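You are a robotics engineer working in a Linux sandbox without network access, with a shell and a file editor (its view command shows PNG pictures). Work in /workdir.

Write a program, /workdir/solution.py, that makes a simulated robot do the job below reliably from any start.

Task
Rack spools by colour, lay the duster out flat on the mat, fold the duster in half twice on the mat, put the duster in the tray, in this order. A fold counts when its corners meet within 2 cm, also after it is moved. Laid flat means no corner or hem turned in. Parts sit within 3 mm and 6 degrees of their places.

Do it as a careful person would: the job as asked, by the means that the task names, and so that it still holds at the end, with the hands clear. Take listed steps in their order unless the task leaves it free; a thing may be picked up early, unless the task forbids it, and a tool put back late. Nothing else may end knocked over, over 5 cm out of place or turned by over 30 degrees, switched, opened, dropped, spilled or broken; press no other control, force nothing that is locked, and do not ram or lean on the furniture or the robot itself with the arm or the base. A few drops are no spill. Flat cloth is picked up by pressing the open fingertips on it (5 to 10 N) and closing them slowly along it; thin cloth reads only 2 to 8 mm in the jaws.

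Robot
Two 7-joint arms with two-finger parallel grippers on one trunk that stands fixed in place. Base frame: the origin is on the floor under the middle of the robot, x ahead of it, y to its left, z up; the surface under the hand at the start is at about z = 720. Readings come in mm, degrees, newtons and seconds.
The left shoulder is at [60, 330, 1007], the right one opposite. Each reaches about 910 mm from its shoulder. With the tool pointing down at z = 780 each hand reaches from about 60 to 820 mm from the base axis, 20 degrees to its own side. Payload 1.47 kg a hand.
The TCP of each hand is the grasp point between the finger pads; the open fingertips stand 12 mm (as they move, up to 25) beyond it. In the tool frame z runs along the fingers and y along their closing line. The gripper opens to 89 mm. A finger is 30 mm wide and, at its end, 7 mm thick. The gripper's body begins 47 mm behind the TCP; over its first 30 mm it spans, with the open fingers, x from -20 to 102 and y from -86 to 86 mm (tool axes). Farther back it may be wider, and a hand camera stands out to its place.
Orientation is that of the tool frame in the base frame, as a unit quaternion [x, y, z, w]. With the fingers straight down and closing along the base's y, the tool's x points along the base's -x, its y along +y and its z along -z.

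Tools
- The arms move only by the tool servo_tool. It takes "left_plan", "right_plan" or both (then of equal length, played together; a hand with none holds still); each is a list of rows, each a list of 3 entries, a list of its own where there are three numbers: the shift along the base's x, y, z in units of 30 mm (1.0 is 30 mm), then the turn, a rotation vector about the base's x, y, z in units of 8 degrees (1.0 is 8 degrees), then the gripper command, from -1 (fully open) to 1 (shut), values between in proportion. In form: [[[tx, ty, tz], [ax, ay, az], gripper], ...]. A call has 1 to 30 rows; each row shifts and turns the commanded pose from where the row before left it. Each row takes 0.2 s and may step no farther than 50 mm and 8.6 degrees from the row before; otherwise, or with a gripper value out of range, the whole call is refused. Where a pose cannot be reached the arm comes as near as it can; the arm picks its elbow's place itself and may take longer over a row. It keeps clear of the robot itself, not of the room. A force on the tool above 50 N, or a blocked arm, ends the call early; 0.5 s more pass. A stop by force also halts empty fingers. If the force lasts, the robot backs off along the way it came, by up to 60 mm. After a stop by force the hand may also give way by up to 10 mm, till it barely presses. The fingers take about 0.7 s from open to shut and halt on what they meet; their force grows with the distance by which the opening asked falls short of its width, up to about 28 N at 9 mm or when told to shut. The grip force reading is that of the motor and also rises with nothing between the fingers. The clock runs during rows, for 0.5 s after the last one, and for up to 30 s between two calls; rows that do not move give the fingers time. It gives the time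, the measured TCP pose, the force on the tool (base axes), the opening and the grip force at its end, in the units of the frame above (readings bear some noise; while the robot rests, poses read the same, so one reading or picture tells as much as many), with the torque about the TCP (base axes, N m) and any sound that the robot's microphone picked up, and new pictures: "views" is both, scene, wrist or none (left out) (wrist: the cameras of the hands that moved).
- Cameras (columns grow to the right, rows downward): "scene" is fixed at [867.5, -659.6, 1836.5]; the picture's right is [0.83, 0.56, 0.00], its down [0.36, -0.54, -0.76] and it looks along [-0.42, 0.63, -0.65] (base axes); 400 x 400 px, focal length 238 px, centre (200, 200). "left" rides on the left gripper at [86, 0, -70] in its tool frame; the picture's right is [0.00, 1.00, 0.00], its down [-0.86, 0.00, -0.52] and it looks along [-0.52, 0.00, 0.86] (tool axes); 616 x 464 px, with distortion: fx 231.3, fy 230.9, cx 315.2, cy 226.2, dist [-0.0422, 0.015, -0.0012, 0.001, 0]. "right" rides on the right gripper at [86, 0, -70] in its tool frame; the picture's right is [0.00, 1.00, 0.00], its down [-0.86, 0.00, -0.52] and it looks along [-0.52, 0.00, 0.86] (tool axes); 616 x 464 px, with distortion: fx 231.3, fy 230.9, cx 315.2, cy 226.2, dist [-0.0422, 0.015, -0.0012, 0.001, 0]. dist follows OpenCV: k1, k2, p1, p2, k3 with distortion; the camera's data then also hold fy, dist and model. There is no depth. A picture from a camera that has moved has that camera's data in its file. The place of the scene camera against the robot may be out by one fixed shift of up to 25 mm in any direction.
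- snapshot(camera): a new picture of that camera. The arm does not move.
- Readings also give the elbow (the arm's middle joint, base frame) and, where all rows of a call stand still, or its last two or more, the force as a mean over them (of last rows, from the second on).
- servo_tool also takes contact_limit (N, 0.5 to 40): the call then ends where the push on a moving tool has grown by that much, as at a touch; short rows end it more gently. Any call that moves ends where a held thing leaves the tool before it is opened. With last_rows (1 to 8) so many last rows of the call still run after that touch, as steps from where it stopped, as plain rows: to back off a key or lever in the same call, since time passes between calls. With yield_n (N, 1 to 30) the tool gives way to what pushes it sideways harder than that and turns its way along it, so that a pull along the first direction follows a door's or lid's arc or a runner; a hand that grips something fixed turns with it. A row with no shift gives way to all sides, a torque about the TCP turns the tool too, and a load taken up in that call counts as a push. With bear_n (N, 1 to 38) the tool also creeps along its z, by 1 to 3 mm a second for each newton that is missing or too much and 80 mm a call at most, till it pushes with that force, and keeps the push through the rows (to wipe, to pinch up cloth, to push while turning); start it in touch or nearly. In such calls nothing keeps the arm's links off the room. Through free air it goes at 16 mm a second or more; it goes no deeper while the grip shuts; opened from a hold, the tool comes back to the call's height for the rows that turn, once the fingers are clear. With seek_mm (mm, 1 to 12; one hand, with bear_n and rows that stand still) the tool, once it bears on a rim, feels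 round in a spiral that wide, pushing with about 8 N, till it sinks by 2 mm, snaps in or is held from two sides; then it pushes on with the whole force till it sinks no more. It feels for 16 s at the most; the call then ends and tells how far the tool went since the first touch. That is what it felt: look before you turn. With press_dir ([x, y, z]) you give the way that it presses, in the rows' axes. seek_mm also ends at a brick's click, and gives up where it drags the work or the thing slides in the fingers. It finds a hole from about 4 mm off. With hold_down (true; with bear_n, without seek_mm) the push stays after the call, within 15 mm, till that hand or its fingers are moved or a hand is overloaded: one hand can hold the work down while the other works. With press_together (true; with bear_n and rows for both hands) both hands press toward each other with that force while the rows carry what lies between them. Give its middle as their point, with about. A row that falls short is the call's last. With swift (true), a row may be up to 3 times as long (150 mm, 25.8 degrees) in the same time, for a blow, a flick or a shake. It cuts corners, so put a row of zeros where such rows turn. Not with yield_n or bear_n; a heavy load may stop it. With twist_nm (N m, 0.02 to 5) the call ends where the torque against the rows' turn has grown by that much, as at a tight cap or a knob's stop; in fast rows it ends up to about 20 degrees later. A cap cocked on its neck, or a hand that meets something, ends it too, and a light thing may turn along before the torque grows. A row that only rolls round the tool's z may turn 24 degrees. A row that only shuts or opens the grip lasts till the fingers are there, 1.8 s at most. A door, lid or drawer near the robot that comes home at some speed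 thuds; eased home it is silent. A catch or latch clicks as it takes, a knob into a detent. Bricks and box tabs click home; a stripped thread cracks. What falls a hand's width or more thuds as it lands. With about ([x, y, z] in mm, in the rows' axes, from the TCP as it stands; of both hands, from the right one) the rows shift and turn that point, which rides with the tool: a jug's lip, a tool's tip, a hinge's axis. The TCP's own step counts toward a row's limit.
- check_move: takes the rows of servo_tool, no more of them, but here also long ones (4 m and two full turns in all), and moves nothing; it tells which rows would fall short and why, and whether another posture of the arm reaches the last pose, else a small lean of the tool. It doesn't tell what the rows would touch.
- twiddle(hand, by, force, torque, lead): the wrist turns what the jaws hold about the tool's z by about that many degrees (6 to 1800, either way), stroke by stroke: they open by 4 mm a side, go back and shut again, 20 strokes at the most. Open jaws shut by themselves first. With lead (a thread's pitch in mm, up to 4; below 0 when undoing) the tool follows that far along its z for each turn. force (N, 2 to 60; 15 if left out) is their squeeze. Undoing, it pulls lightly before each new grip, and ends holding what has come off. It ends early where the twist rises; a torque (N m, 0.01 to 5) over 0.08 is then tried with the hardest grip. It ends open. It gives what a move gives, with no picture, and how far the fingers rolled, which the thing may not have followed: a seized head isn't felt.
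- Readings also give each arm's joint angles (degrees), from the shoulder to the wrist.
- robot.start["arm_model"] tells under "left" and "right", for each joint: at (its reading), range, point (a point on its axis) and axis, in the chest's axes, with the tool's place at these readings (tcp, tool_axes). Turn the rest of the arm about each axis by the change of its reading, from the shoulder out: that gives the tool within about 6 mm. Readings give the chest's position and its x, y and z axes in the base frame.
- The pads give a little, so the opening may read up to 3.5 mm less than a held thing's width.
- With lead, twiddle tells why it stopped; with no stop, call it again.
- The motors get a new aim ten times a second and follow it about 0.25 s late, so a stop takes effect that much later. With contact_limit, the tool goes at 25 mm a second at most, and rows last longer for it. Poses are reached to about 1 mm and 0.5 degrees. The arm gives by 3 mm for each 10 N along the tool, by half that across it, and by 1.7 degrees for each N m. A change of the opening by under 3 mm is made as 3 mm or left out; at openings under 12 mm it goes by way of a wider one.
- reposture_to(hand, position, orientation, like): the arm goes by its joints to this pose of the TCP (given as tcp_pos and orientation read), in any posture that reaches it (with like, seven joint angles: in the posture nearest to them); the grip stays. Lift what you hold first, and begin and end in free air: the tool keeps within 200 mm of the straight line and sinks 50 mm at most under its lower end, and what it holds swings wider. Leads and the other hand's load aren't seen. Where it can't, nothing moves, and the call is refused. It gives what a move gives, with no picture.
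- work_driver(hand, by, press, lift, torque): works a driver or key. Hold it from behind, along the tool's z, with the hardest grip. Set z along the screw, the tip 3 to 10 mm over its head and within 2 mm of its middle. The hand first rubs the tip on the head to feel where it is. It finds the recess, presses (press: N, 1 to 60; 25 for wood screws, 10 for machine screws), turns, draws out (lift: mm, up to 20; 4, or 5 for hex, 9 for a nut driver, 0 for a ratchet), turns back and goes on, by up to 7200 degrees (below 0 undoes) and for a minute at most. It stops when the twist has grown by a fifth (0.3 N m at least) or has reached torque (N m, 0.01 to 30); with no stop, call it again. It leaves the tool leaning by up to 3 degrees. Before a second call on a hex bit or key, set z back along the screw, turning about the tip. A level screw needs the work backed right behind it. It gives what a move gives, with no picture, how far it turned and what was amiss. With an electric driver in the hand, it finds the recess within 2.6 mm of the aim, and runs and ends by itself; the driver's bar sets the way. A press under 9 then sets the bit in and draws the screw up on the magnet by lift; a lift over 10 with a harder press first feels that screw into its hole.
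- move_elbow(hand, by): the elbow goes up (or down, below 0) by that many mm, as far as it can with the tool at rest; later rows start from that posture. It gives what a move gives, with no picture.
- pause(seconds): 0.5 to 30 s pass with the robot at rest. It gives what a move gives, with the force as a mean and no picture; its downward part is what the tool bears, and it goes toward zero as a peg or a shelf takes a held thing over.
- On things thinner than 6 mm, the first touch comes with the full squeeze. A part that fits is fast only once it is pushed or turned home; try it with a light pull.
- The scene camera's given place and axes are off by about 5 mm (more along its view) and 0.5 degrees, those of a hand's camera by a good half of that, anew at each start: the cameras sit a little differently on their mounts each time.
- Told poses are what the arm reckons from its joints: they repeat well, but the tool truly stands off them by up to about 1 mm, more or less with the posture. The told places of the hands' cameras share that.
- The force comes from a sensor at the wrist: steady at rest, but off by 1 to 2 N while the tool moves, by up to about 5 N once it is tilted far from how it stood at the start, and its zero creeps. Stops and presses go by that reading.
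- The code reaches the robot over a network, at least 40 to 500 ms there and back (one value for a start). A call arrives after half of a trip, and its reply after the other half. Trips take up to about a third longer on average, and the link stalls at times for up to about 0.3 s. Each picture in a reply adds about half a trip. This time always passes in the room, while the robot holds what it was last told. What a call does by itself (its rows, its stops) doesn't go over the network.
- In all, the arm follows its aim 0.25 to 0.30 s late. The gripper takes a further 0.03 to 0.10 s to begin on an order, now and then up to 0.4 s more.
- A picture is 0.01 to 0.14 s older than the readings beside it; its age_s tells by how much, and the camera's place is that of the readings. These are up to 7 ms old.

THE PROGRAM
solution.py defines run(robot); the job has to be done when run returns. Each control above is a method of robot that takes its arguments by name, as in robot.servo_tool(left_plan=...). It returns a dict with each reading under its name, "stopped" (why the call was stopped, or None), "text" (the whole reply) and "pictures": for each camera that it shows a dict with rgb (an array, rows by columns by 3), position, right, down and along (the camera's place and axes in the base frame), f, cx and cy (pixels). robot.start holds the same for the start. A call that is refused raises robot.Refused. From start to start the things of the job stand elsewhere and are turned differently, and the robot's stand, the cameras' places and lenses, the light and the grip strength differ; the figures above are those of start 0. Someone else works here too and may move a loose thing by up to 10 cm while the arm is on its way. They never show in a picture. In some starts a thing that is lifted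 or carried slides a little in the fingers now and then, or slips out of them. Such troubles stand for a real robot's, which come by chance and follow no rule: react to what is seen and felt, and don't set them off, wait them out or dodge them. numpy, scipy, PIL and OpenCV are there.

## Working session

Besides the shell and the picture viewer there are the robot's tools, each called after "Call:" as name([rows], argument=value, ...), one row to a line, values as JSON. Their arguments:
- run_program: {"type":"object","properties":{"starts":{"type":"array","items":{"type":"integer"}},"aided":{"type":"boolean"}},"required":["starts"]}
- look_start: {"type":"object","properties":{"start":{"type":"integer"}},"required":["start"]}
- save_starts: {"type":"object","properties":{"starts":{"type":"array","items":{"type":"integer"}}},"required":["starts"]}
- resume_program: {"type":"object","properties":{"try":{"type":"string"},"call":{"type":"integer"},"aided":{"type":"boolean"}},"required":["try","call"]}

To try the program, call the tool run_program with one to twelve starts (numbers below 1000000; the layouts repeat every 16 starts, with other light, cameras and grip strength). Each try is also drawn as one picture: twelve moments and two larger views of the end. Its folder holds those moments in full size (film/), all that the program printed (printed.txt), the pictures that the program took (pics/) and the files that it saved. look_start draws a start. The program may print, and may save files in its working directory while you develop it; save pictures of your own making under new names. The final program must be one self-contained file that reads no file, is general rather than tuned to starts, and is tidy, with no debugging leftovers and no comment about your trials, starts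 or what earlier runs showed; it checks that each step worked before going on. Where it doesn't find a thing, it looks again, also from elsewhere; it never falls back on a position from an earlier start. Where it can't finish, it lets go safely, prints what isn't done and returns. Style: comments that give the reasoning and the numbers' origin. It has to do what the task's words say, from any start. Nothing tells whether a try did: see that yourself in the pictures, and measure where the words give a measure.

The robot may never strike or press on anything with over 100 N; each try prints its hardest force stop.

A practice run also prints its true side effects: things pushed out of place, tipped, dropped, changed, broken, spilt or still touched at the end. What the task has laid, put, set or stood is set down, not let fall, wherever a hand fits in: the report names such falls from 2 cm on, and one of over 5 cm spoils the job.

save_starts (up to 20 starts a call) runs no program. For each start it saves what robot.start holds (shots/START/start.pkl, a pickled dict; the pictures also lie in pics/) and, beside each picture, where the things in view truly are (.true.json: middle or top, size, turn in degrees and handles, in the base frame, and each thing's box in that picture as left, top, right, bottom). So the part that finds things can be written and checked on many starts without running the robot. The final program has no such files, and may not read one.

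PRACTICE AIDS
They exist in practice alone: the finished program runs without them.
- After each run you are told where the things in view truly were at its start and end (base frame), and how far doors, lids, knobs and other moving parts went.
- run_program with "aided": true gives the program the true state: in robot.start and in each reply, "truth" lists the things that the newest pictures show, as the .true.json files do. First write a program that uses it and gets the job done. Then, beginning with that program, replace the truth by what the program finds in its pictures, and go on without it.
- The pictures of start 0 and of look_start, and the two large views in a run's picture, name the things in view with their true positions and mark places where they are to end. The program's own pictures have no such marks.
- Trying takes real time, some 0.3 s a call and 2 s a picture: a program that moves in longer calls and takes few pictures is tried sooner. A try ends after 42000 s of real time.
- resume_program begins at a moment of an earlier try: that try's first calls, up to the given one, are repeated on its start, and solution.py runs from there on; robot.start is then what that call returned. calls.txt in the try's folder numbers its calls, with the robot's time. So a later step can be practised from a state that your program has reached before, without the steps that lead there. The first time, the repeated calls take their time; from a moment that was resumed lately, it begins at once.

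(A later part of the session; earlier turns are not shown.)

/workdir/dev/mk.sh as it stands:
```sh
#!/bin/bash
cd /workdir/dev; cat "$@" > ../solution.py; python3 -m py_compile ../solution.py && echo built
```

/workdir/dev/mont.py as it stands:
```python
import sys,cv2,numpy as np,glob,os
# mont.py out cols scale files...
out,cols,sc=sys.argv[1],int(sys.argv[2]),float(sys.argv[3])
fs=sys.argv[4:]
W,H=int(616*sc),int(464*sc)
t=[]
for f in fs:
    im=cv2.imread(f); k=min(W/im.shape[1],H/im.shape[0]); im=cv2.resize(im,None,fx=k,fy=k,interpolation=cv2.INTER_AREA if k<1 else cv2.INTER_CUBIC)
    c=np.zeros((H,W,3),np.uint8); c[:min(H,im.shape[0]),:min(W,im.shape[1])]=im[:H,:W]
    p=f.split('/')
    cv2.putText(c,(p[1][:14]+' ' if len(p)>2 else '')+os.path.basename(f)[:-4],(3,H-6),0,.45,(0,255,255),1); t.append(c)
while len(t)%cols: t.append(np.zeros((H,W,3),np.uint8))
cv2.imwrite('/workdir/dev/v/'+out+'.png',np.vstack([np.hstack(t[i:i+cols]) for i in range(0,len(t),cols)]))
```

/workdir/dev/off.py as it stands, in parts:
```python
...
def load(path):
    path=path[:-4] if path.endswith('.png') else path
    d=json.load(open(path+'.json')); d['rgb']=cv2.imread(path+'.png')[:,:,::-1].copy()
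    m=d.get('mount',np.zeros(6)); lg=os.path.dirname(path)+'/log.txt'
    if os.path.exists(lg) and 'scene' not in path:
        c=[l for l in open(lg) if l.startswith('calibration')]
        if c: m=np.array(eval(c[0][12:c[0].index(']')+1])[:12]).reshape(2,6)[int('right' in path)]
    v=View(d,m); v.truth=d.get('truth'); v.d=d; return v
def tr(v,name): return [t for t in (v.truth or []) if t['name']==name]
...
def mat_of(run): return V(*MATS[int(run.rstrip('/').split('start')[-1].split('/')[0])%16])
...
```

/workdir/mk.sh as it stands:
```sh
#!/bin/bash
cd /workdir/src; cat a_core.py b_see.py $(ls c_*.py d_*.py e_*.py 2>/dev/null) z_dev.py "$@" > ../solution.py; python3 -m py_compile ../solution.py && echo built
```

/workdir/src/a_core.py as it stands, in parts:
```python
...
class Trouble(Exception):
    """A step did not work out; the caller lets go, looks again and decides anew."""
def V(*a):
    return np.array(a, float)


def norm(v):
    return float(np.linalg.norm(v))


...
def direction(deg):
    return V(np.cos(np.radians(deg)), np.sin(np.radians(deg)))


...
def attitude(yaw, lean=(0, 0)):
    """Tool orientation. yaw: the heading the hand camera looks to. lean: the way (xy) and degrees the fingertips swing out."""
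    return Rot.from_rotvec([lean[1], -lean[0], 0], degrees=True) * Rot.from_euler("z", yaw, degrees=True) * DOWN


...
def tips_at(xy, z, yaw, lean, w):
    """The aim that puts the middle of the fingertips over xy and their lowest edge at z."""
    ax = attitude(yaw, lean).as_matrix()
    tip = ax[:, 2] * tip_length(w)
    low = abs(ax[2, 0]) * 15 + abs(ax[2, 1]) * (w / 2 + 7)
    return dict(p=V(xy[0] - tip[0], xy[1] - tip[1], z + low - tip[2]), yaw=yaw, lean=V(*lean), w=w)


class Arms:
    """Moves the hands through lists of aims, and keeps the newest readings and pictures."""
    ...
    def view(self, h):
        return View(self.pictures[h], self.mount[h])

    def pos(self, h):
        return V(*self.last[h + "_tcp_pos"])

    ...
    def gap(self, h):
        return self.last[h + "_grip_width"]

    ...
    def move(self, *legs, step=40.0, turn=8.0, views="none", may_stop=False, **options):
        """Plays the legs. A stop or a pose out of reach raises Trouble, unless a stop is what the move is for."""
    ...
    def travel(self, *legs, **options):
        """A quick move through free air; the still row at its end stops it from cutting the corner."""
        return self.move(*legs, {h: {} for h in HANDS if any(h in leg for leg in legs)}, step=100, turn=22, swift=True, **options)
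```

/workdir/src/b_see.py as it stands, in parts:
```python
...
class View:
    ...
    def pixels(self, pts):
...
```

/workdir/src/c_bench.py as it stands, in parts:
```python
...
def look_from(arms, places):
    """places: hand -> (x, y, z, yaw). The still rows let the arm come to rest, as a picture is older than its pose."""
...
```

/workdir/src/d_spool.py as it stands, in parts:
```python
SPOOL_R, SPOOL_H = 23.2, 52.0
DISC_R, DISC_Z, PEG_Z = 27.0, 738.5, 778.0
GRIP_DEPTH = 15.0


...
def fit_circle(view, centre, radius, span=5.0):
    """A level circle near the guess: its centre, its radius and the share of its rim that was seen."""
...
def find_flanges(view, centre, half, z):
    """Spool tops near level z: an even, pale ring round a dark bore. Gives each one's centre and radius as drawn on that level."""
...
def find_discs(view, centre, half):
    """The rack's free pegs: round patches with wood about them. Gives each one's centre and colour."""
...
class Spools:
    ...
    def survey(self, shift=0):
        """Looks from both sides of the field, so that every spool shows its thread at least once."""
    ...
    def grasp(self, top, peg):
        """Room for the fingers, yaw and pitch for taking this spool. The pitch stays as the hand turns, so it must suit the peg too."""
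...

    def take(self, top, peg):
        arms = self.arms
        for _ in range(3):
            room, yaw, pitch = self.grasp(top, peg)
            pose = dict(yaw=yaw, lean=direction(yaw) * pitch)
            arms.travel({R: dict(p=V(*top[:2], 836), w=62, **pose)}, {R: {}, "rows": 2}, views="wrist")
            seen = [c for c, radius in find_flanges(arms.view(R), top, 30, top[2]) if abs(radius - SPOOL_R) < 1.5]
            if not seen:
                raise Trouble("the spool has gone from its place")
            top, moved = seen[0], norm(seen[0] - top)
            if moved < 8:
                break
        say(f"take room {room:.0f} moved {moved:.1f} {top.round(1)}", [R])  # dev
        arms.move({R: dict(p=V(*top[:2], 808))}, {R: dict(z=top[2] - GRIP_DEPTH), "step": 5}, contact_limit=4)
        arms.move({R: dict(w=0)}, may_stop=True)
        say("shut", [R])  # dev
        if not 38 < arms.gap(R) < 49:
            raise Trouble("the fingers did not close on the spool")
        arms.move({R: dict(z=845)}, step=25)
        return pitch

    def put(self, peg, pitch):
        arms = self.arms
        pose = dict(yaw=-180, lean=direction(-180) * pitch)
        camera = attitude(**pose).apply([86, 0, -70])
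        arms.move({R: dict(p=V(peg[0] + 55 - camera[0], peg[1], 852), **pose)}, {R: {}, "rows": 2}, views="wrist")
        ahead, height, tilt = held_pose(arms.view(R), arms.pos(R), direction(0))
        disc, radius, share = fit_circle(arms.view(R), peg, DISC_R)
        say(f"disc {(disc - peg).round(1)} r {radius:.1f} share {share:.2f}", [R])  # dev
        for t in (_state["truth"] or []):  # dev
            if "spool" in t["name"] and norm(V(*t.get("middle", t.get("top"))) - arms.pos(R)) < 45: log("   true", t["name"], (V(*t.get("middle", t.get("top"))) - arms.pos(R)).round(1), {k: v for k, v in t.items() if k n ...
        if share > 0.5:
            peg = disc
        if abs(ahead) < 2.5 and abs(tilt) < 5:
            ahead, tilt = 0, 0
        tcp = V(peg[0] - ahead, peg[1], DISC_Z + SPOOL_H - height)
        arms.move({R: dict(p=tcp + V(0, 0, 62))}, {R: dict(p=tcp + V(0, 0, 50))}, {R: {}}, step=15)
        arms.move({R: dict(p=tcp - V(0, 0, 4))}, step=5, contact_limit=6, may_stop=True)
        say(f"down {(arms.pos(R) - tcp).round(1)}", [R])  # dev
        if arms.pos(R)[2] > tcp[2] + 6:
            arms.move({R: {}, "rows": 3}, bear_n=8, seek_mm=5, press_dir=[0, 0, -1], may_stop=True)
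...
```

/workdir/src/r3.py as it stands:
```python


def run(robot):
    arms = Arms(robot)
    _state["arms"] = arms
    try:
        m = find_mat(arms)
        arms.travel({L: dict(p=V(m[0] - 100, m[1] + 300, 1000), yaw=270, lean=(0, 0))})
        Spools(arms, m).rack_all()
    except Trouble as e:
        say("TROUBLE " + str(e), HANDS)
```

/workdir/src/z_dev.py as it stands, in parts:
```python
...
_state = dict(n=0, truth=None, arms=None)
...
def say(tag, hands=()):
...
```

```bash
cd /workdir; python3 - <<'E'
s=open('src/d_spool.py').read()
a=s.index("    def take(self"); 
s=s[:a]+'''    def take(self, top, peg):
        arms = self.arms
        for _ in range(3):
            room, yaw, pitch = self.grasp(top, peg)
            pose = dict(yaw=yaw, lean=direction(yaw) * pitch)
            arms.travel({R: dict(p=V(*top[:2], 836), w=62, **pose)}, {R: {}, "rows": 2}, views="wrist")
            seen = [c for c, radius in find_flanges(arms.view(R), top, 30, top[2]) if abs(radius - SPOOL_R) < 1.5]
            if not seen:
                raise Trouble("the spool has gone from its place")
            top, moved = seen[0], norm(seen[0] - top)
            if moved < 8:
                break
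        say(f"take room {room:.0f} moved {moved:.1f} {top.round(1)}", [R])  # dev
        self.home = dict(p=top - V(0, 0, GRIP_DEPTH), **pose)
        arms.move({R: dict(p=V(*top[:2], 808))}, {R: dict(z=top[2] - GRIP_DEPTH), "step": 5}, contact_limit=4)
        arms.move({R: dict(w=0)}, {R: {}}, may_stop=True, views="wrist")
        say_spool("shut")  # dev
        if not self.holding():
            raise Trouble("the fingers did not close on the spool")
        arms.move({R: dict(z=CARRY_Z)}, step=25)
        return pitch

    def holding(self):
        return self.arms.asked[R] == 0 and 38 < self.arms.gap(R) < 49

    def put(self, peg, pitch):
        arms = self.arms
        pose = dict(yaw=-180, lean=direction(-180) * pitch)
        camera = attitude(**pose).apply([86, 0, -70])
        arms.move({R: dict(p=V(peg[0] + 55 - camera[0], peg[1], CARRY_Z), **pose)}, {R: {}, "rows": 2}, views="wrist")
        say_spool("over")  # dev
        if not self.holding():
            raise Trouble("the spool slipped out")
        disc, radius, share = fit_circle(arms.view(R), peg, DISC_R)
        say(f"disc {(disc - peg).round(1)} r {radius:.1f} share {share:.2f}")  # dev
        if share < 0.5:
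            raise Trouble("the peg is not where it was")
        tcp = disc + V(0, 0, SPOOL_H - GRIP_DEPTH)
        arms.move({R: dict(p=V(*tcp[:2], CARRY_Z))}, {R: dict(p=tcp + V(0, 0, 60))}, {R: {}}, step=15)
        arms.move({R: dict(p=tcp - V(0, 0, 4))}, step=5, contact_limit=6, may_stop=True)
        say(f"down {(arms.pos(R) - tcp).round(1)}", [R])  # dev
        if arms.pos(R)[2] > tcp[2] + 25:
            arms.move({R: {}, "rows": 3}, bear_n=8, seek_mm=5, press_dir=[0, 0, -1], may_stop=True)
            arms.move({R: dict(z=tcp[2] - 4)}, step=5, contact_limit=8, may_stop=True)
            say(f"sought {(arms.pos(R) - tcp).round(1)}", [R])  # dev
            if arms.pos(R)[2] > tcp[2] + 25:
                raise Trouble("the spool does not go on its peg")
        self.release()

    def release(self):
        self.arms.move({R: dict(w=60)}, may_stop=True)
        self.arms.move({R: dict(z=845)}, step=25, may_stop=True)

    def put_back(self):
        """After trouble: stands a spool that is still held where it came from."""
        arms = self.arms
        if self.holding():
            arms.move({R: dict(z=CARRY_Z)}, {R: self.home | dict(z=CARRY_Z)}, {R: dict(z=800)}, step=25, may_stop=True)
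            arms.move({R: dict(z=self.home["p"][2] - 4)}, step=5, contact_limit=4, may_stop=True)
        self.release()

    def rack_all(self):
        for attempt in range(6):
            self.survey()
            pairs = self.pairs()
            if not pairs:
                return
            try:
                while pairs:
                    top, peg = pairs.pop(max(range(len(pairs)), key=lambda i: self.grasp(pairs[i][0], pairs[i][1][0])[0] + 0.01 * pairs[i][0][1]))
                    pitch = self.take(top, peg[0])
                    self.loose = [s for s in self.loose if s[0] is not top]
                    self.put(peg[0], pitch)
            except Trouble as e:
                say("trouble " + str(e), [R])  # dev
                self.put_back()
'''
s=s.replace("GRIP_DEPTH = 15.0","GRIP_DEPTH = 15.0\nCARRY_Z = 855.0")
open('src/d_spool.py','w').write(s)
open('src/z_dev.py','a').write('''

def say_spool(tag):
    a = _state["arms"]
    s = tag
    for t in (_state["truth"] or []):
        if t["name"] == "spool" and norm(V(*t["middle"]) - a.pos(R)) < 45:
            s += f" true {(V(*t['middle']) - a.pos(R)).round(1)} " + str({k: v for k, v in t.items() if k not in ("name", "box", "middle")})
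    say(s + f" g{a.gap(R)}")
''')
E
./mk.sh r3.py; python3 -c "
import json;print([t for t in json.load(open('runs/048_start3/p012_right.json'))['truth'] if t['name']=='spool'][:2])"
```

```text
built
[{'name': 'spool', 'centre': [563.0, -403.0, 746.0], 'size': [45.0, 45.0, 52.0], 'yaw': -93.0, 'tilt': 0, 'foot_top_z': [720.0, 772.0]}, {'name': 'spool', 'centre': [347.0, -368.0, 746.0], 'size': [45.0, 45.0, 52.0], 'yaw': 15.0, 'tilt': 0, 'foot_top_z': [720.0, 772.0]}]
```

Call:
run_program(starts=[18,27,3,6], aided=true)

```text
start 18: the program crashed; ended at 33 s after 10 calls; force stops 0; side effects: spool black is still touched; picture: runs/049_start18/film.png
truly, at the start (base frame, mm): spool middle [562.0, -565.0, 746.0], turned 124.0 degrees; spool middle [540.0, -404.0, 746.0], turned 77.0 degrees; spool middle [751.0, -514.0, 746.0], turned 25.0 degrees; spool middle [634.0, -402.0, 746.0], turned 117.0 degrees; spool middle [551.0, -484.0, 746.0], turned 31.0 degrees; spool middle [758.0, -404.0, 746.0], turned -158.0 degrees; duster middle [507.0, 302.0, 739.0], its own corners [[547.0, 394.0, 721.0], [494.0, 308.0, 721.0], [549.0, 285.0, 727.0], [549.0, 359.0, 721.0]], 28% lying open; mat top [650.0, -75.0, 723.0], turned -90.0 degrees; duster tray top [780.0, 250.0, 724.0], turned -90.0 degrees
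truly, at the end (base frame, mm): spool middle [562.0, -565.0, 746.0], turned 124.0 degrees; spool middle [540.0, -404.0, 746.0], turned 77.0 degrees; spool middle [751.0, -514.0, 746.0], turned 25.0 degrees; spool middle [634.0, -402.0, 746.0], turned 117.0 degrees; spool middle [551.0, -484.0, 746.0], turned 31.0 degrees; spool middle [758.0, -404.0, 746.0], turned -158.0 degrees; duster middle [507.0, 302.0, 739.0], its own corners [[547.0, 394.0, 721.0], [494.0, 308.0, 721.0], [549.0, 285.0, 727.0], [549.0, 359.0, 721.0]], 28% lying open; mat top [650.0, -75.0, 723.0], turned -90.0 degrees; duster tray top [780.0, 250.0, 724.0], turned -90.0 degrees; spool rack middle [655.0, -305.0, 749.0], turned -90.0 degrees; tray middle [780.0, 250.0, 731.0], turned -90.0 degrees
Traceback (most recent call last):
  File "solution.py", line 972, in run
    Spools(arms, m).rack_all()
    ~~~~~~~~~~~~~~~~~~~~~~~~^^
  File "solution.py", line 886, in rack_all
    pitch = self.take(top, peg[0])
  File "solution.py", line 832, in take
    say_spool("shut")  # dev
    ~~~~~~~~~^^^^^^^^
  File "solution.py", line 961, in say_spool
    if t["name"] == "spool" and norm(V(*t["middle"]) - a.pos(R)) < 45:
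                                        ~^^^^^^^^^^
KeyError: 'middle'

start 27: the program crashed; ended at 30 s after 10 calls; force stops 0; side effects: spool yellow is still touched; picture: runs/049_start27/film.png
truly, at the start (base frame, mm): spool middle [610.0, -389.0, 746.0], turned -89.0 degrees; spool middle [414.0, -291.0, 746.0], turned -18.0 degrees; spool middle [787.0, -328.0, 746.0], turned 146.0 degrees; spool middle [569.0, -296.0, 746.0], turned -144.0 degrees; spool middle [489.0, -465.0, 746.0], turned -87.0 degrees; spool middle [681.0, -312.0, 746.0], turned 56.0 degrees; duster middle [410.0, 350.0, 736.0], its own corners [[454.0, 450.0, 721.0], [416.0, 365.0, 721.0], [423.0, 323.0, 723.0], [474.0, 393.0, 722.0]], 30% lying open; mat top [550.0, 25.0, 723.0], turned -90.0 degrees; duster tray top [680.0, 350.0, 724.0], turned -90.0 degrees; spool rack middle [555.0, -205.0, 749.0], turned -90.0 degrees; tray middle [680.0, 350.0, 731.0], turned -90.0 degrees
truly, at the end (base frame, mm): spool middle [610.0, -389.0, 746.0], turned -89.0 degrees; spool middle [414.0, -292.0, 746.0], turned -18.0 degrees; spool middle [787.0, -328.0, 746.0], turned 146.0 degrees; spool middle [569.0, -296.0, 746.0], turned -144.0 degrees; spool middle [489.0, -465.0, 746.0], turned -87.0 degrees; spool middle [681.0, -312.0, 746.0], turned 56.0 degrees; duster middle [410.0, 350.0, 736.0], its own corners [[454.0, 450.0, 721.0], [416.0, 365.0, 721.0], [423.0, 323.0, 723.0], [474.0, 393.0, 722.0]], 30% lying open; mat top [550.0, 25.0, 723.0], turned -90.0 degrees; duster tray top [680.0, 350.0, 724.0], turned -90.0 degrees; spool rack middle [555.0, -205.0, 749.0], turned -90.0 degrees; tray middle [680.0, 350.0, 731.0], turned -90.0 degrees
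Traceback (most recent call last):
  File "solution.py", line 972, in run
    Spools(arms, m).rack_all()
    ~~~~~~~~~~~~~~~~~~~~~~~~^^
  File "solution.py", line 886, in rack_all
    pitch = self.take(top, peg[0])
  File "solution.py", line 832, in take
    say_spool("shut")  # dev
    ~~~~~~~~~^^^^^^^^
  File "solution.py", line 961, in say_spool
    if t["name"] == "spool" and norm(V(*t["middle"]) - a.pos(R)) < 45:
                                        ~^^^^^^^^^^
KeyError: 'middle'

start 3: the program crashed; ended at 30 s after 10 calls; force stops 0; side effects: spool green is still touched; picture: runs/049_start3/film.png
truly, at the start (base frame, mm): spool middle [563.0, -403.0, 746.0], turned -93.0 degrees; spool middle [347.0, -368.0, 746.0], turned 15.0 degrees; spool middle [748.0, -323.0, 746.0], turned -6.0 degrees; spool middle [472.0, -347.0, 746.0], turned -165.0 degrees; spool middle [420.0, -489.0, 746.0], turned -128.0 degrees; spool middle [665.0, -339.0, 746.0], turned 116.0 degrees; duster middle [406.0, 361.0, 737.0], its own corners [[440.0, 469.0, 721.0], [406.0, 383.0, 720.0], [395.0, 326.0, 755.0], [460.0, 416.0, 721.0]], 24% lying open; mat top [500.0, -25.0, 723.0], turned -90.0 degrees; duster tray top [630.0, 300.0, 724.0], turned -90.0 degrees; tray middle [630.0, 300.0, 731.0], turned -90.0 degrees; blue shorts middle [504.0, -798.0, 740.0], its own corners (two of the hem, then the upper outer ends) [[566.0, -874.0, 751.0], [466.0, -805.0, 721.0], [569.0, -786.0, 722.0], [542.0, -893.0, 730.0]], the middle of its top edge [614.0, -854.0, 723.0], 25% lying open
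truly, at the end (base frame, mm): spool middle [563.0, -403.0, 746.0], turned -93.0 degrees; spool middle [347.0, -368.0, 746.0], turned 15.0 degrees; spool middle [747.0, -322.0, 746.0], turned -6.0 degrees; spool middle [472.0, -347.0, 746.0], turned -165.0 degrees; spool middle [420.0, -489.0, 746.0], turned -128.0 degrees; spool middle [665.0, -339.0, 746.0], turned 116.0 degrees; duster middle [406.0, 361.0, 737.0], its own corners [[440.0, 469.0, 721.0], [406.0, 383.0, 720.0], [395.0, 326.0, 755.0], [460.0, 416.0, 721.0]], 24% lying open; mat top [500.0, -25.0, 723.0], turned -90.0 degrees; duster tray top [630.0, 300.0, 724.0], turned -90.0 degrees; spool rack middle [505.0, -255.0, 749.0], turned -90.0 degrees; tray middle [630.0, 300.0, 731.0], turned -90.0 degrees
Traceback (most recent call last):
  File "solution.py", line 972, in run
    Spools(arms, m).rack_all()
    ~~~~~~~~~~~~~~~~~~~~~~~~^^
  File "solution.py", line 886, in rack_all
    pitch = self.take(top, peg[0])
  File "solution.py", line 832, in take
    say_spool("shut")  # dev
    ~~~~~~~~~^^^^^^^^
  File "solution.py", line 961, in say_spool
    if t["name"] == "spool" and norm(V(*t["middle"]) - a.pos(R)) < 45:
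                                        ~^^^^^^^^^^
KeyError: 'middle'

start 6: the program crashed; ended at 30 s after 10 calls; force stops 0; side effects: spool black is still touched; picture: runs/049_start6/film.png
truly, at the start (base frame, mm): spool middle [538.0, -297.0, 746.0], turned 76.0 degrees; spool middle [386.0, -131.0, 746.0], turned 117.0 degrees; spool middle [701.0, -138.0, 746.0], turned -4.0 degrees; spool middle [538.0, -93.0, 746.0], turned -4.0 degrees; spool middle [434.0, -238.0, 746.0], turned 172.0 degrees; spool middle [615.0, -104.0, 746.0], turned -5.0 degrees; duster middle [411.0, 517.0, 736.0], its own corners [[448.0, 635.0, 721.0], [405.0, 545.0, 721.0], [372.0, 500.0, 722.0], [468.0, 520.0, 721.0]], 27% lying open; mat top [550.0, 225.0, 723.0], turned -90.0 degrees; duster tray top [680.0, 550.0, 724.0], turned -90.0 degrees; spool rack middle [555.0, -5.0, 749.0], turned -90.0 degrees; tray middle [680.0, 550.0, 731.0], turned -90.0 degrees
truly, at the end (base frame, mm): spool middle [538.0, -297.0, 746.0], turned 76.0 degrees; spool middle [386.0, -131.0, 746.0], turned 117.0 degrees; spool middle [701.0, -138.0, 746.0], turned -4.0 degrees; spool middle [538.0, -93.0, 746.0], turned -4.0 degrees; spool middle [434.0, -238.0, 746.0], turned 172.0 degrees; spool middle [615.0, -103.0, 746.0], turned -5.0 degrees; duster middle [411.0, 517.0, 736.0], its own corners [[448.0, 635.0, 721.0], [405.0, 545.0, 721.0], [372.0, 500.0, 722.0], [468.0, 520.0, 721.0]], 27% lying open; mat top [550.0, 225.0, 723.0], turned -90.0 degrees; spool rack middle [555.0, -5.0, 749.0], turned -90.0 degrees; tray middle [680.0, 550.0, 731.0], turned -90.0 degrees
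Traceback (most recent call last):
  File "solution.py", line 972, in run
    Spools(arms, m).rack_all()
    ~~~~~~~~~~~~~~~~~~~~~~~~^^
  File "solution.py", line 886, in rack_all
    pitch = self.take(top, peg[0])
  File "solution.py", line 832, in take
    say_spool("shut")  # dev
    ~~~~~~~~~^^^^^^^^
  File "solution.py", line 961, in say_spool
    if t["name"] == "spool" and norm(V(*t["middle"]) - a.pos(R)) < 45:
                                        ~^^^^^^^^^^
KeyError: 'middle'
```

```bash
cd /workdir; for s in 18 27 3 6; do echo == $s; cut -c1-130 runs/049_start$s/log.txt | grep -v "^\[.*\(shut\|take\|disc\)" | cut -d'|' -f1; done
```

```text
== 18
calibration [2.46, 2.06, 3.16, 0.04, -0.18, 0.3, -0.58, 0.83, 0.71, -0.02, -0.02, 0.03, 649.25, -75.39, 0.04, 179.81] [102, 115, 9
[7 t=24] survey loose 6 racked 0 pegs 6
== 27
calibration [-0.3, -0.35, 9.91, 0.23, -0.2, -0.41, 0.16, 2.62, 2.2, 0.12, -0.05, 0.0, 551.16, 23.96, 0.01, 180.08] [136, 136, 79, 
[7 t=20] survey loose 6 racked 0 pegs 6
== 3
calibration [-0.36, 1.91, 1.51, 0.23, -0.07, 0.0, 1.67, 0.94, 3.01, 0.41, 0.06, 0.2, 500.14, -24.22, 0.11, 180.17] [132, 132, 95, 
[7 t=21] survey loose 6 racked 0 pegs 6
== 6
calibration [1.51, -0.87, 2.65, 0.08, -0.21, 0.24, -3.27, 3.16, 5.19, 0.11, -0.13, 0.05, 548.97, 224.91, -0.23, 180.25] [136, 107,
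[7 t=22] survey loose 6 racked 0 pegs 6
```

```bash
cd /workdir; python3 - <<'E'
s=open('src/z_dev.py').read()
a=s.index("def say_spool")
s=s[:a]+'''def say_spool(tag):
    a = _state["arms"]
    s = tag
    for t in (_state["truth"] or []):
        if t["name"] == "spool" and "centre" in t and norm(V(*t["centre"]) - a.pos(R)) < 45:
            s += f" true {(V(*t['centre']) - a.pos(R)).round(1)} tilt {t.get('tilt')}"
    say(s + f" g{a.gap(R)}")
'''
open('src/z_dev.py','w').write(s)
E
./mk.sh r3.py
```

```text
built
```

Call:
run_program(starts=[18,27,3,6], aided=true)

```text
start 18: the program ran to its end; ended at 161 s after 63 calls; force stops 0; side effects: none; picture: runs/050_start18/film.png
truly, at the start (base frame, mm): spool middle [562.0, -565.0, 746.0], turned 124.0 degrees; spool middle [540.0, -404.0, 746.0], turned 77.0 degrees; spool middle [751.0, -514.0, 746.0], turned 25.0 degrees; spool middle [634.0, -402.0, 746.0], turned 117.0 degrees; spool middle [551.0, -484.0, 746.0], turned 31.0 degrees; spool middle [758.0, -404.0, 746.0], turned -158.0 degrees; duster middle [507.0, 302.0, 739.0], its own corners [[547.0, 394.0, 721.0], [494.0, 308.0, 721.0], [549.0, 285.0, 727.0], [549.0, 359.0, 721.0]], 28% lying open; mat top [650.0, -75.0, 723.0], turned -90.0 degrees; duster tray top [780.0, 250.0, 724.0], turned -90.0 degrees
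truly, at the end (base frame, mm): spool middle [499.0, -305.0, 764.0], turned 124.0 degrees; spool middle [561.0, -305.0, 764.0], turned 122.0 degrees; spool middle [623.0, -305.0, 764.0], turned 24.0 degrees; spool middle [685.0, -305.0, 764.0], turned 147.0 degrees; spool middle [747.0, -305.0, 764.0], turned 75.0 degrees; spool middle [809.0, -305.0, 764.0], turned -127.0 degrees; duster middle [507.0, 302.0, 739.0], its own corners [[547.0, 394.0, 721.0], [494.0, 308.0, 721.0], [549.0, 285.0, 727.0], [549.0, 359.0, 721.0]], 28% lying open; mat top [650.0, -75.0, 723.0], turned -90.0 degrees; duster tray top [780.0, 250.0, 724.0], turned -90.0 degrees; tray middle [780.0, 250.0, 731.0], turned -90.0 degrees; spool rack middle [654.0, -305.0, 749.0], turned -90.0 degrees

start 27: the program ran to its end; ended at 162 s after 65 calls; force stops 0; side effects: none; picture: runs/050_start27/film.png
truly, at the start (base frame, mm): spool middle [610.0, -389.0, 746.0], turned -89.0 degrees; spool middle [414.0, -291.0, 746.0], turned -18.0 degrees; spool middle [787.0, -328.0, 746.0], turned 146.0 degrees; spool middle [569.0, -296.0, 746.0], turned -144.0 degrees; spool middle [489.0, -465.0, 746.0], turned -87.0 degrees; spool middle [681.0, -312.0, 746.0], turned 56.0 degrees; duster middle [410.0, 350.0, 736.0], its own corners [[454.0, 450.0, 721.0], [416.0, 365.0, 721.0], [423.0, 323.0, 723.0], [474.0, 393.0, 722.0]], 30% lying open; mat top [550.0, 25.0, 723.0], turned -90.0 degrees; duster tray top [680.0, 350.0, 724.0], turned -90.0 degrees; spool rack middle [555.0, -205.0, 749.0], turned -90.0 degrees; tray middle [680.0, 350.0, 731.0], turned -90.0 degrees
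truly, at the end (base frame, mm): spool middle [400.0, -206.0, 764.0], turned -89.0 degrees; spool middle [463.0, -206.0, 764.0], turned -77.0 degrees; spool middle [525.0, -207.0, 764.0], turned 116.0 degrees; spool middle [587.0, -207.0, 764.0], turned 171.0 degrees; spool middle [649.0, -206.0, 764.0], turned -87.0 degrees; spool middle [711.0, -207.0, 764.0], turned 56.0 degrees; duster middle [410.0, 350.0, 736.0], its own corners [[454.0, 450.0, 721.0], [416.0, 365.0, 721.0], [423.0, 323.0, 723.0], [474.0, 393.0, 722.0]], 30% lying open; mat top [550.0, 25.0, 723.0], turned -90.0 degrees; duster tray top [680.0, 350.0, 724.0], turned -90.0 degrees; tray middle [680.0, 350.0, 731.0], turned -90.0 degrees; spool rack middle [556.0, -206.0, 749.0], turned -90.0 degrees

start 3: the program ran to its end; ended at 163 s after 71 calls; force stops 0; side effects: none; picture: runs/050_start3/film.png
truly, at the start (base frame, mm): spool middle [563.0, -403.0, 746.0], turned -93.0 degrees; spool middle [347.0, -368.0, 746.0], turned 15.0 degrees; spool middle [748.0, -323.0, 746.0], turned -6.0 degrees; spool middle [472.0, -347.0, 746.0], turned -165.0 degrees; spool middle [420.0, -489.0, 746.0], turned -128.0 degrees; spool middle [665.0, -339.0, 746.0], turned 116.0 degrees; duster middle [406.0, 361.0, 737.0], its own corners [[440.0, 469.0, 721.0], [406.0, 383.0, 720.0], [395.0, 326.0, 755.0], [460.0, 416.0, 721.0]], 24% lying open; mat top [500.0, -25.0, 723.0], turned -90.0 degrees; duster tray top [630.0, 300.0, 724.0], turned -90.0 degrees; tray middle [630.0, 300.0, 731.0], turned -90.0 degrees; blue shorts middle [504.0, -798.0, 740.0], its own corners (two of the hem, then the upper outer ends) [[566.0, -874.0, 751.0], [466.0, -805.0, 721.0],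 [569.0, -786.0, 722.0], [542.0, -893.0, 730.0]], the middle of its top edge [614.0, -854.0, 723.0], 25% lying open
truly, at the end (base frame, mm): spool middle [350.0, -254.0, 764.0], turned -177.0 degrees; spool middle [396.0, -376.0, 743.0], turned 80.0 degrees; spool middle [474.0, -254.0, 764.0], turned -51.0 degrees; spool middle [536.0, -255.0, 764.0], turned 150.0 degrees; spool middle [598.0, -254.0, 764.0], turned -131.0 degrees; spool middle [660.0, -255.0, 764.0], turned 56.0 degrees; duster middle [406.0, 361.0, 737.0], its own corners [[440.0, 469.0, 721.0], [406.0, 383.0, 720.0], [395.0, 326.0, 755.0], [460.0, 416.0, 721.0]], 24% lying open; mat top [500.0, -25.0, 723.0], turned -90.0 degrees; duster tray top [630.0, 300.0, 724.0], turned -90.0 degrees; tray middle [630.0, 300.0, 731.0], turned -90.0 degrees; spool rack middle [505.0, -255.0, 749.0], turned -90.0 degrees

start 6: the program ran to its end; ended at 185 s after 76 calls; force stops 0; side effects: none; picture: runs/050_start6/film.png
truly, at the start (base frame, mm): spool middle [538.0, -297.0, 746.0], turned 76.0 degrees; spool middle [386.0, -131.0, 746.0], turned 117.0 degrees; spool middle [701.0, -138.0, 746.0], turned -4.0 degrees; spool middle [538.0, -93.0, 746.0], turned -4.0 degrees; spool middle [434.0, -238.0, 746.0], turned 172.0 degrees; spool middle [615.0, -104.0, 746.0], turned -5.0 degrees; duster middle [411.0, 517.0, 736.0], its own corners [[448.0, 635.0, 721.0], [405.0, 545.0, 721.0], [372.0, 500.0, 722.0], [468.0, 520.0, 721.0]], 27% lying open; mat top [550.0, 225.0, 723.0], turned -90.0 degrees; duster tray top [680.0, 550.0, 724.0], turned -90.0 degrees; spool rack middle [555.0, -5.0, 749.0], turned -90.0 degrees; tray middle [680.0, 550.0, 731.0],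 turned -90.0 degrees
truly, at the end (base frame, mm): spool middle [397.0, -15.0, 764.0], turned 76.0 degrees; spool middle [458.0, -13.0, 764.0], turned 111.0 degrees; spool middle [520.0, -12.0, 764.0], turned -4.0 degrees; spool middle [582.0, -10.0, 764.0], turned -64.0 degrees; spool middle [644.0, -9.0, 764.0], turned 169.0 degrees; spool middle [706.0, -7.0, 764.0], turned -4.0 degrees; duster middle [411.0, 517.0, 736.0], its own corners [[448.0, 635.0, 721.0], [405.0, 545.0, 721.0], [372.0, 500.0, 722.0], [468.0, 520.0, 721.0]], 27% lying open; mat top [550.0, 225.0, 723.0], turned -90.0 degrees; duster tray top [680.0, 550.0, 724.0], turned -90.0 degrees; spool rack middle [551.0, -11.0, 749.0], turned -89.0 degrees; tray middle [680.0, 550.0, 731.0], turned -90.0 degrees
```

```bash
cd /workdir; for s in 18 27 3 6; do echo == $s; cut -c1-130 runs/050_start$s/log.txt | grep -v "^\[.*\(shut\|take\|disc\)\|^calib" | cut -d'|' -f1; done
```

```text
== 18
[7 t=24] survey loose 6 racked 0 pegs 6
[12 t=37] over true [ -1.   -0.3 -11.5] tilt 1 g44.9
   ! 14 stopped in row 13 (right hand): the force on the tool changed by as much as was asked; the commanded pose now lies on the 
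[14 t=43] down [ 0.3 -0.7 -0.1] 
[21 t=59] over true [  0.2   0.7 -11.3] tilt 0 g45.1
   ! 23 stopped in row 13 (right hand): the force on the tool changed by as much as was asked; the commanded pose now lies on the 
[23 t=65] down [ 0.3 -0.1  0.2] 
[30 t=80] over true [ -0.2   0.6 -11.9] tilt 0 g45.1
   ! 32 stopped in row 13 (right hand): the force on the tool changed by as much as was asked; the commanded pose now lies on the 
[32 t=86] down [ 0.8 -0.2  0.3] 
[39 t=102] over true [  0.6   0.4 -11.2] tilt 0 g43.6
   ! 41 stopped in row 13 (right hand): the force on the tool changed by as much as was asked; the commanded pose now lies on the 
[41 t=107] down [ 0.2 -0.1 -0.7] 
[48 t=123] over true [  0.7   0.2 -11.6] tilt 0 g44.9
   ! 50 stopped in row 13 (right hand): the force on the tool changed by as much as was asked; the commanded pose now lies on the 
[50 t=129] down [ 0.5 -0.7  0.2] 
[57 t=145] over true [  0.8   0.3 -11.3] tilt 0 g45.1
   ! 59 stopped in row 13 (right hand): the force on the tool changed by as much as was asked; the commanded pose now lies on the 
[59 t=150] down [ 0.1 -0.1 -0.3] 
[63 t=161] survey loose 0 racked 6 pegs 2
== 27
[7 t=20] survey loose 6 racked 0 pegs 6
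[12 t=35] over true [  1.6   0.2 -11.3] tilt 0 g44.0
   ! 14 stopped in row 6 (right hand): the force on the tool changed by as much as was asked; the commanded pose now lies on the r
[14 t=39] down [ 0.6 -0.2 40.1] 
   ! 15 the right tool went since the first touch: [-3.4, 0.8, -40.1] stopped in row 3 (right hand): it sank and bears again, or i
   ! 16 stopped in row 1 (right hand): the force on the tool changed by as much as was asked; the commanded pose now lies on the r
[16 t=47] sought [-1.9  0.7 -0.2] 
[23 t=61] over true [  0.3  -0.1 -11.7] tilt 0 g45.2
   ! 25 stopped in row 13 (right hand): the force on the tool changed by as much as was asked; the commanded pose now lies on the 
[25 t=67] down [ 0.1 -0.6  0. ] 
[32 t=82] over true [  1.2  -0.2 -11.4] tilt 0 g44.4
   ! 34 stopped in row 13 (right hand): the force on the tool changed by as much as was asked; the commanded pose now lies on the 
[34 t=88] down [-0.1  0.5 -0.1] 
[41 t=104] over true [  0.4  -0.7 -10.9] tilt 0 g45.2
   ! 43 stopped in row 13 (right hand): the force on the tool changed by as much as was asked; the commanded pose now lies on the 
[43 t=110] down [-0.5  0.7 -0.2] 
[50 t=126] over true [ -0.9  -0.1 -11.8] tilt 0 g45.2
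   ! 52 stopped in row 13 (right hand): the force on the tool changed by as much as was asked; the commanded pose now lies on the 
[52 t=131] down [0.2 0.2 0.5] 
[59 t=147] over true [ -0.5   0.1 -11.3] tilt 0 g45.2
   ! 61 stopped in row 13 (right hand): the force on the tool changed by as much as was asked; the commanded pose now lies on the 
[61 t=152] down [-0.1  1.   0.3] 
[65 t=162] survey loose 2 racked 6 pegs 2
== 3
[7 t=21] survey loose 6 racked 0 pegs 6
[12 t=34] over true [  0.6  -0.8 -10.8] tilt 0 g44.5
   ! 14 stopped in row 13 (right hand): the force on the tool changed by as much as was asked; the commanded pose now lies on the 
[14 t=39] down [ 0.4 -0.2  0. ] 
[21 t=53] over true [  0.4  -0.1 -11.8] tilt 0 g44.8
   ! 23 stopped in row 13 (right hand): the force on the tool changed by as much as was asked; the commanded pose now lies on the 
[23 t=58] down [ 0.1 -0.3  0.1] 
[30 t=71] over true [  1.4  -0.2 -11.5] tilt 0 g45.1
   ! 32 stopped in row 13 (right hand): the force on the tool changed by as much as was asked; the commanded pose now lies on the 
[32 t=77] down [ 0.3 -0.4 -0.2] 
   ! 38 heard: thud stopped in row 4 (right hand): the held thing left the tool; the commanded pose is now the measured one
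[38 t=88] trouble stopped in row 4 (right hand): the held thing left the tool; the commanded pose is now the measured one 
[42 t=97] survey loose 5 racked 2 pegs 3
   ! 47 heard: thud stopped in row 6 (right hand): the held thing left the tool; the commanded pose is now the measured one
[47 t=108] trouble stopped in row 6 (right hand): the held thing left the tool; the commanded pose is now the measured one 
[51 t=116] survey loose 4 racked 3 pegs 4
[56 t=129] over true [  1.5  -0.6 -12.1] tilt 1 g44.5
   ! 58 stopped in row 13 (right hand): the force on the tool changed by as much as was asked; the commanded pose now lies on the 
[58 t=134] down [-0.1  0.2  0.3] 
[65 t=148] over true [  0.8  -0.5 -12.4] tilt 0 g45.1
   ! 67 stopped in row 13 (right hand): the force on the tool changed by as much as was asked; the commanded pose now lies on the 
[67 t=154] down [-0.   0.1  0.5] 
[71 t=163] survey loose 2 racked 5 pegs 2
== 6
[7 t=21] survey loose 6 racked 0 pegs 6
[12 t=32] over true [  0.7  -0.6 -11.3] tilt 0 g44.8
   ! 14 stopped in row 13 (right hand): the force on the tool changed by as much as was asked; the commanded pose now lies on the 
[14 t=37] down [ 0.3 -0.1  0. ] 
[21 t=51] over true [  0.2  -0.9 -10.9] tilt 0 g44.8
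   ! 23 stopped in row 13 (right hand): the force on the tool changed by as much as was asked; the commanded pose now lies on the 
[23 t=56] down [ 0.5  0.3 -0.3] 
[30 t=69] over true [  1.8   0.  -40.3] tilt 3 g44.8
   ! 32 stopped in row 8 (right hand): the force on the tool changed by as much as was asked; the commanded pose now lies on the r
[32 t=73] down [-1.   0.2 28.9] 
   ! 33 the right tool went since the first touch: [-3.7, -8.5, -2.7]
   ! 34 stopped in row 3 (right hand): the force on the tool changed by as much as was asked; the commanded pose now lies on the r
[34 t=91] sought [-5.1 -8.  24.7] 
[41 t=105] over true [  1.6  -0.1 -11.5] tilt 0 g44.8
   ! 43 stopped in row 13 (right hand): the force on the tool changed by as much as was asked; the commanded pose now lies on the 
[43 t=110] down [-0.4 -0.1  0.3] 
[50 t=123] over true [  1.3  -0.7 -12.2] tilt 0 g44.4
   ! 52 stopped in row 13 (right hand): the force on the tool changed by as much as was asked; the commanded pose now lies on the 
[52 t=128] down [ 0.4 -0.4  0.6] 
[59 t=143] over true [  1.3   0.5 -11. ] tilt 0 g44.0
[59 t=143] trouble the peg is not where it was 
   ! 61 stopped in row 10 (right hand): the force on the tool changed by as much as was asked; the commanded pose now lies on the 
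[65 t=159] survey loose 2 racked 5 pegs 3
[70 t=171] over true [  1.6   0.  -10.9] tilt 1 g43.6
   ! 72 stopped in row 13 (right hand): the force on the tool changed by as much as was asked; the commanded pose now lies on the 
[72 t=176] down [ 0.  -0.3 -0.6] 
[76 t=184] survey loose 1 racked 6 pegs 1
```

```bash
cd /workdir; ls runs/050_start3/p0[4-7]*right.png | tr '\n' ' '; python3 dev/mont.py a 2 1 runs/050_start3/p070_right.png runs/050_start3/p071_right.png runs/050_start3/p050_right.png runs/050_start6/p030_right.png; python3 -c "
import json
for n in ('042','051','071'): print([(t['centre'],t['tilt'],t['yaw']) for t in json.load(open('runs/050_start3/p%s_right.json'%n))['truth'] if t['name']=='spool'])"
```

```text
runs/050_start3/p041_right.png runs/050_start3/p042_right.png runs/050_start3/p043_right.png runs/050_start3/p045_right.png runs/050_start3/p047_right.png runs/050_start3/p050_right.png runs/050_start3/p051_right.png runs/050_start3/p052_right.png runs/050_start3/p054_right.png runs/050_start3/p056_right.png runs/050_start3/p061_right.png runs/050_start3/p063_right.png runs/050_start3/p065_right.png runs/050_start3/p070_right.png runs/050_start3/p071_right.png [([563.0, -403.0, 746.0], 0, -93.0), ([396.0, -376.0, 743.0], 90, 80.0), ([474.0, -255.0, 764.0], 0, -51.0), ([536.0, -255.0, 764.0], 0, 150.0), ([420.0, -489.0, 746.0], 0, -128.0), ([660.0, -255.0, 764.0], 0, 56.0)]
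[([447.0, -334.0, 746.0], 0, -117.0), ([396.0, -376.0, 743.0], 90, 80.0), ([474.0, -255.0, 764.0], 0, -51.0), ([536.0, -255.0, 764.0], 0, 150.0), ([420.0, -489.0, 746.0], 0, -128.0), ([660.0, -255.0, 764.0], 0, 56.0)]
[([350.0, -254.0, 764.0], 0, -177.0), ([396.0, -376.0, 743.0], 90, 80.0), ([474.0, -254.0, 764.0], 0, -51.0), ([536.0, -255.0, 764.0], 0, 150.0), ([598.0, -254.0, 764.0], 0, -131.0), ([660.0, -255.0, 764.0], 0, 56.0)]
```

View /workdir/dev/v/a.png

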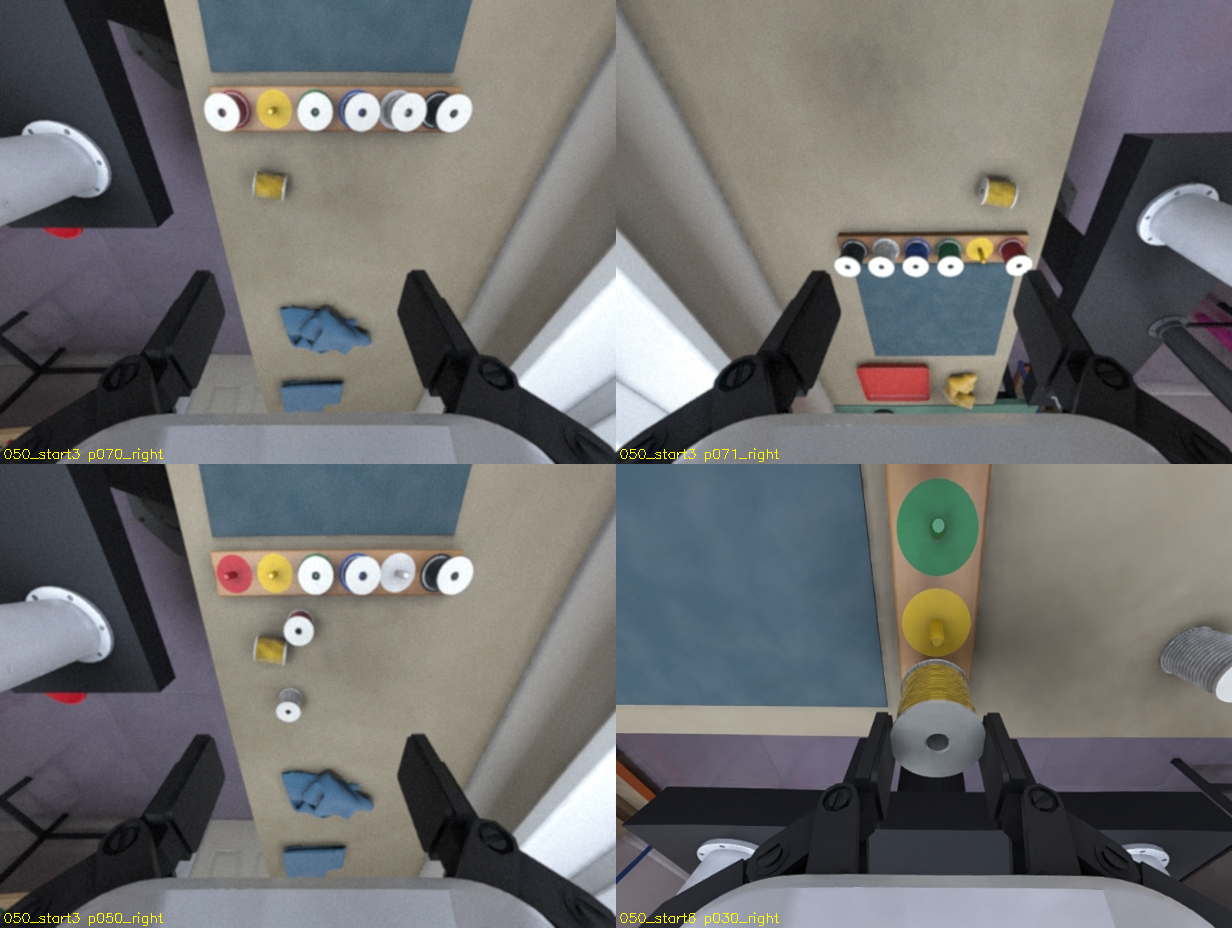

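```bash
cd /workdir; cat > dev/t4.py <<'E'
exec(open('/workdir/dev/off.py').read())
rows=[];fd=[]
for d in sorted(glob.glob('runs/050_start*')):
    m=mat_of(d)
    for f in sorted(glob.glob(d+'/p0*_right.png')):
        v=load(f)
        if not 1090<v.eye[2]<1150 or int(f[-13:-10])<6: continue
        T=tr(v,'spool')
        for c,r in find_flanges(v,m+V(40,-380),(330,330),772):
            best=min(T,key=lambda t:norm(v.pixels(V(*t['centre'])+V(0,0,26))-v.pixels(c)))
            e=norm(v.pixels(V(*best['centre'])+V(0,0,26))-v.pixels(c))
            if e>4: print('false flange',f[5:],c.round(),round(r,1))
            else: rows.append((best['centre'][2],r,v.eye[2]))
        for c,col in find_discs(v,m+V(40,-380),(330,330)):
            if abs(c[1]-(m[1]-230))>15 or any(norm(V(*t['centre'][:2])-c[:2])<10 for t in T): print('false disc',f[5:],c.round(),col)
rows=np.array(rows)
for z in (746,764):
    r=rows[abs(rows[:,0]-z)<3][:,1]; print(z,len(r),np.percentile(r,[0,10,50,90,100]).round(2))
E
python3 dev/t4.py
```

```text
false flange 050_start18/p006_right.png [ 792. -304.  772.] 24.4
false disc 050_start18/p062_right.png [ 746. -306.  738.] [162.5 163.  167. ]
false disc 050_start18/p063_right.png [ 746. -306.  738.] [123.5 125.  127.5]
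false disc 050_start27/p065_right.png [ 649. -209.  738.] [ 95. 102. 104.]
false flange 050_start3/p006_right.png [ 644. -253.  772.] 24.3
false disc 050_start3/p051_right.png [ 536. -257.  738.] [48.5 58.5 92.5]
false disc 050_start3/p071_right.png [ 536. -257.  738.] [37.5 51.  88.5]
false disc 050_start3/p071_right.png [ 597. -255.  738.] [113.5 116.  120. ]
false flange 050_start6/p006_right.png [692.  -3. 772.] 24.6
false flange 050_start6/p007_right.png [695. -31. 772.] 24.2
false disc 050_start6/p064_right.png [642.  -9. 738.] [157. 163. 170.]
false disc 050_start6/p065_right.png [704.  -8. 738.] [29.  33.5 37.5]
false disc 050_start6/p065_right.png [642.  -9. 738.] [114. 118. 123.]
false disc 050_start6/p075_right.png [643.  -9. 738.] [167. 173. 181.]
false disc 050_start6/p076_right.png [643.  -9. 738.] [106. 109. 113.]
746 58 [23.09 23.19 23.34 23.57 23.65]
764 57 [24.37 24.47 24.62 25.01 25.18]
```

```bash
cd /workdir; cat > src/r4.py <<'E'


def run(robot):
    arms = Arms(robot)
    _state["arms"] = arms
    m = V(500, -25)
    arms.mount[R] = V(1.67, 0.94, 3.01, 0.41, 0.06, 0.2)
    c = V(396, -376, 742.5)
    for yaw, off in ((-180, V(0, 0)), (-90, V(10, 15)), (-230, V(-20, 10))):
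        look_from(arms, {R: (*(c[:2] + off + 86 * direction(yaw)), 880, yaw)})
    yaw = -190
    arms.travel({R: tips_at(c[:2], 830, yaw, direction(yaw) * 20, 62)})
    p = c + V(0, 0, 10)
    arms.move({R: dict(p=p + V(0, 0, 50))}, {R: dict(p=p), "step": 5}, contact_limit=4)
    arms.move({R: dict(w=0)}, {R: {}}, may_stop=True, views="wrist")
    say_spool("shut")
    arms.move({R: dict(z=868)}, step=25)
    S = V(max(m[0] - 110, 470), m[1] - 70)
    arms.move({R: dict(p=V(*S, 868), yaw=-180, lean=(-20, 0))}, {R: dict(z=790, lean=(68, 0))}, views="both", may_stop=True)
    say_spool("turned"); say("", [R])
    arms.move({R: dict(z=745)}, step=5, contact_limit=4, may_stop=True, views="both")
    say_spool("down"); say("", [R])
    arms.move({R: dict(w=62)}, may_stop=True)
    arms.move({R: dict(d=V(-25, 0, 25))}, {R: dict(z=850)}, {R: dict(lean=(0, 0))}, views="both")
    say_spool("off")
E
./mk.sh r4.py
```

```text
built
```

Call:
resume_program(try="050_start3", call=71, aided=true)

```text
start 3: the program ran to its end; ended at 193 s after 12 calls; force stops 0; side effects: none; picture: runs/051_start3/film.png
truly, at the start (base frame, mm): spool middle [563.0, -403.0, 746.0], turned -93.0 degrees; spool middle [347.0, -368.0, 746.0], turned 15.0 degrees; spool middle [748.0, -323.0, 746.0], turned -6.0 degrees; spool middle [472.0, -347.0, 746.0], turned -165.0 degrees; spool middle [420.0, -489.0, 746.0], turned -128.0 degrees; spool middle [665.0, -339.0, 746.0], turned 116.0 degrees; duster middle [406.0, 361.0, 737.0], its own corners [[440.0, 469.0, 721.0], [406.0, 383.0, 720.0], [395.0, 326.0, 755.0], [460.0, 416.0, 721.0]], 24% lying open; mat top [500.0, -25.0, 723.0], turned -90.0 degrees; duster tray top [630.0, 300.0, 724.0], turned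 -90.0 degrees; tray middle [630.0, 300.0, 731.0], turned -90.0 degrees; blue shorts middle [504.0, -798.0, 740.0], its own corners (two of the hem, then the upper outer ends) [[566.0, -874.0, 751.0], [466.0, -805.0, 721.0], [569.0, -786.0, 722.0], [542.0, -893.0, 730.0]], the middle of its top edge [614.0, -854.0, 723.0], 25% lying open
truly, at the end (base frame, mm): spool middle [350.0, -254.0, 764.0], turned -177.0 degrees; spool middle [478.0, -95.0, 749.0], turned 21.0 degrees; spool middle [474.0, -254.0, 764.0], turned -51.0 degrees; spool middle [536.0, -255.0, 764.0], turned 150.0 degrees; spool middle [598.0, -254.0, 764.0], turned -131.0 degrees; spool middle [660.0, -255.0, 764.0], turned 56.0 degrees; duster middle [406.0, 361.0, 737.0], its own corners [[440.0, 469.0, 721.0], [406.0, 383.0, 720.0], [395.0, 326.0, 755.0], [460.0, 416.0, 721.0]], 24% lying open; mat top [500.0, -25.0, 723.0], turned -90.0 degrees; duster tray top [630.0, 300.0, 724.0], turned -90.0 degrees; spool rack middle [505.0, -255.0, 749.0], turned -90.0 degrees; tray middle [630.0, 300.0, 731.0], turned -90.0 degrees
```

```bash
cd /workdir; d=$(ls -d runs/051*); cut -c1-150 $d/log.txt; python3 dev/mont.py a 3 0.7 $(ls $d/p0*right.png | head -6) $(ls $d/p0*scene.png)
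```

```text
[7 t=180] shut true [ 0.4 -0.1 -9.5] tilt 90 g44.8
[9 t=186] turned true [ 9.2 -0.5  0.2] tilt 3 g44.5
[9 t=186]  | r [471, -94, 790] y-180 l68,-0 F[2.3, -0.5, -1.7] g44.5
   ! 10 stopped in row 9 (right hand): the force on the tool changed by as much as was asked; the commanded pose now lies on the row's line, as far al
[10 t=189] down true [ 8.5 -0.2  0.2] tilt 2 g44.5
[10 t=189]  | r [470, -95, 750] y-180 l68,-0 F[0.8, -1.0, 0.8] g44.5
[12 t=193] off g62.4
```

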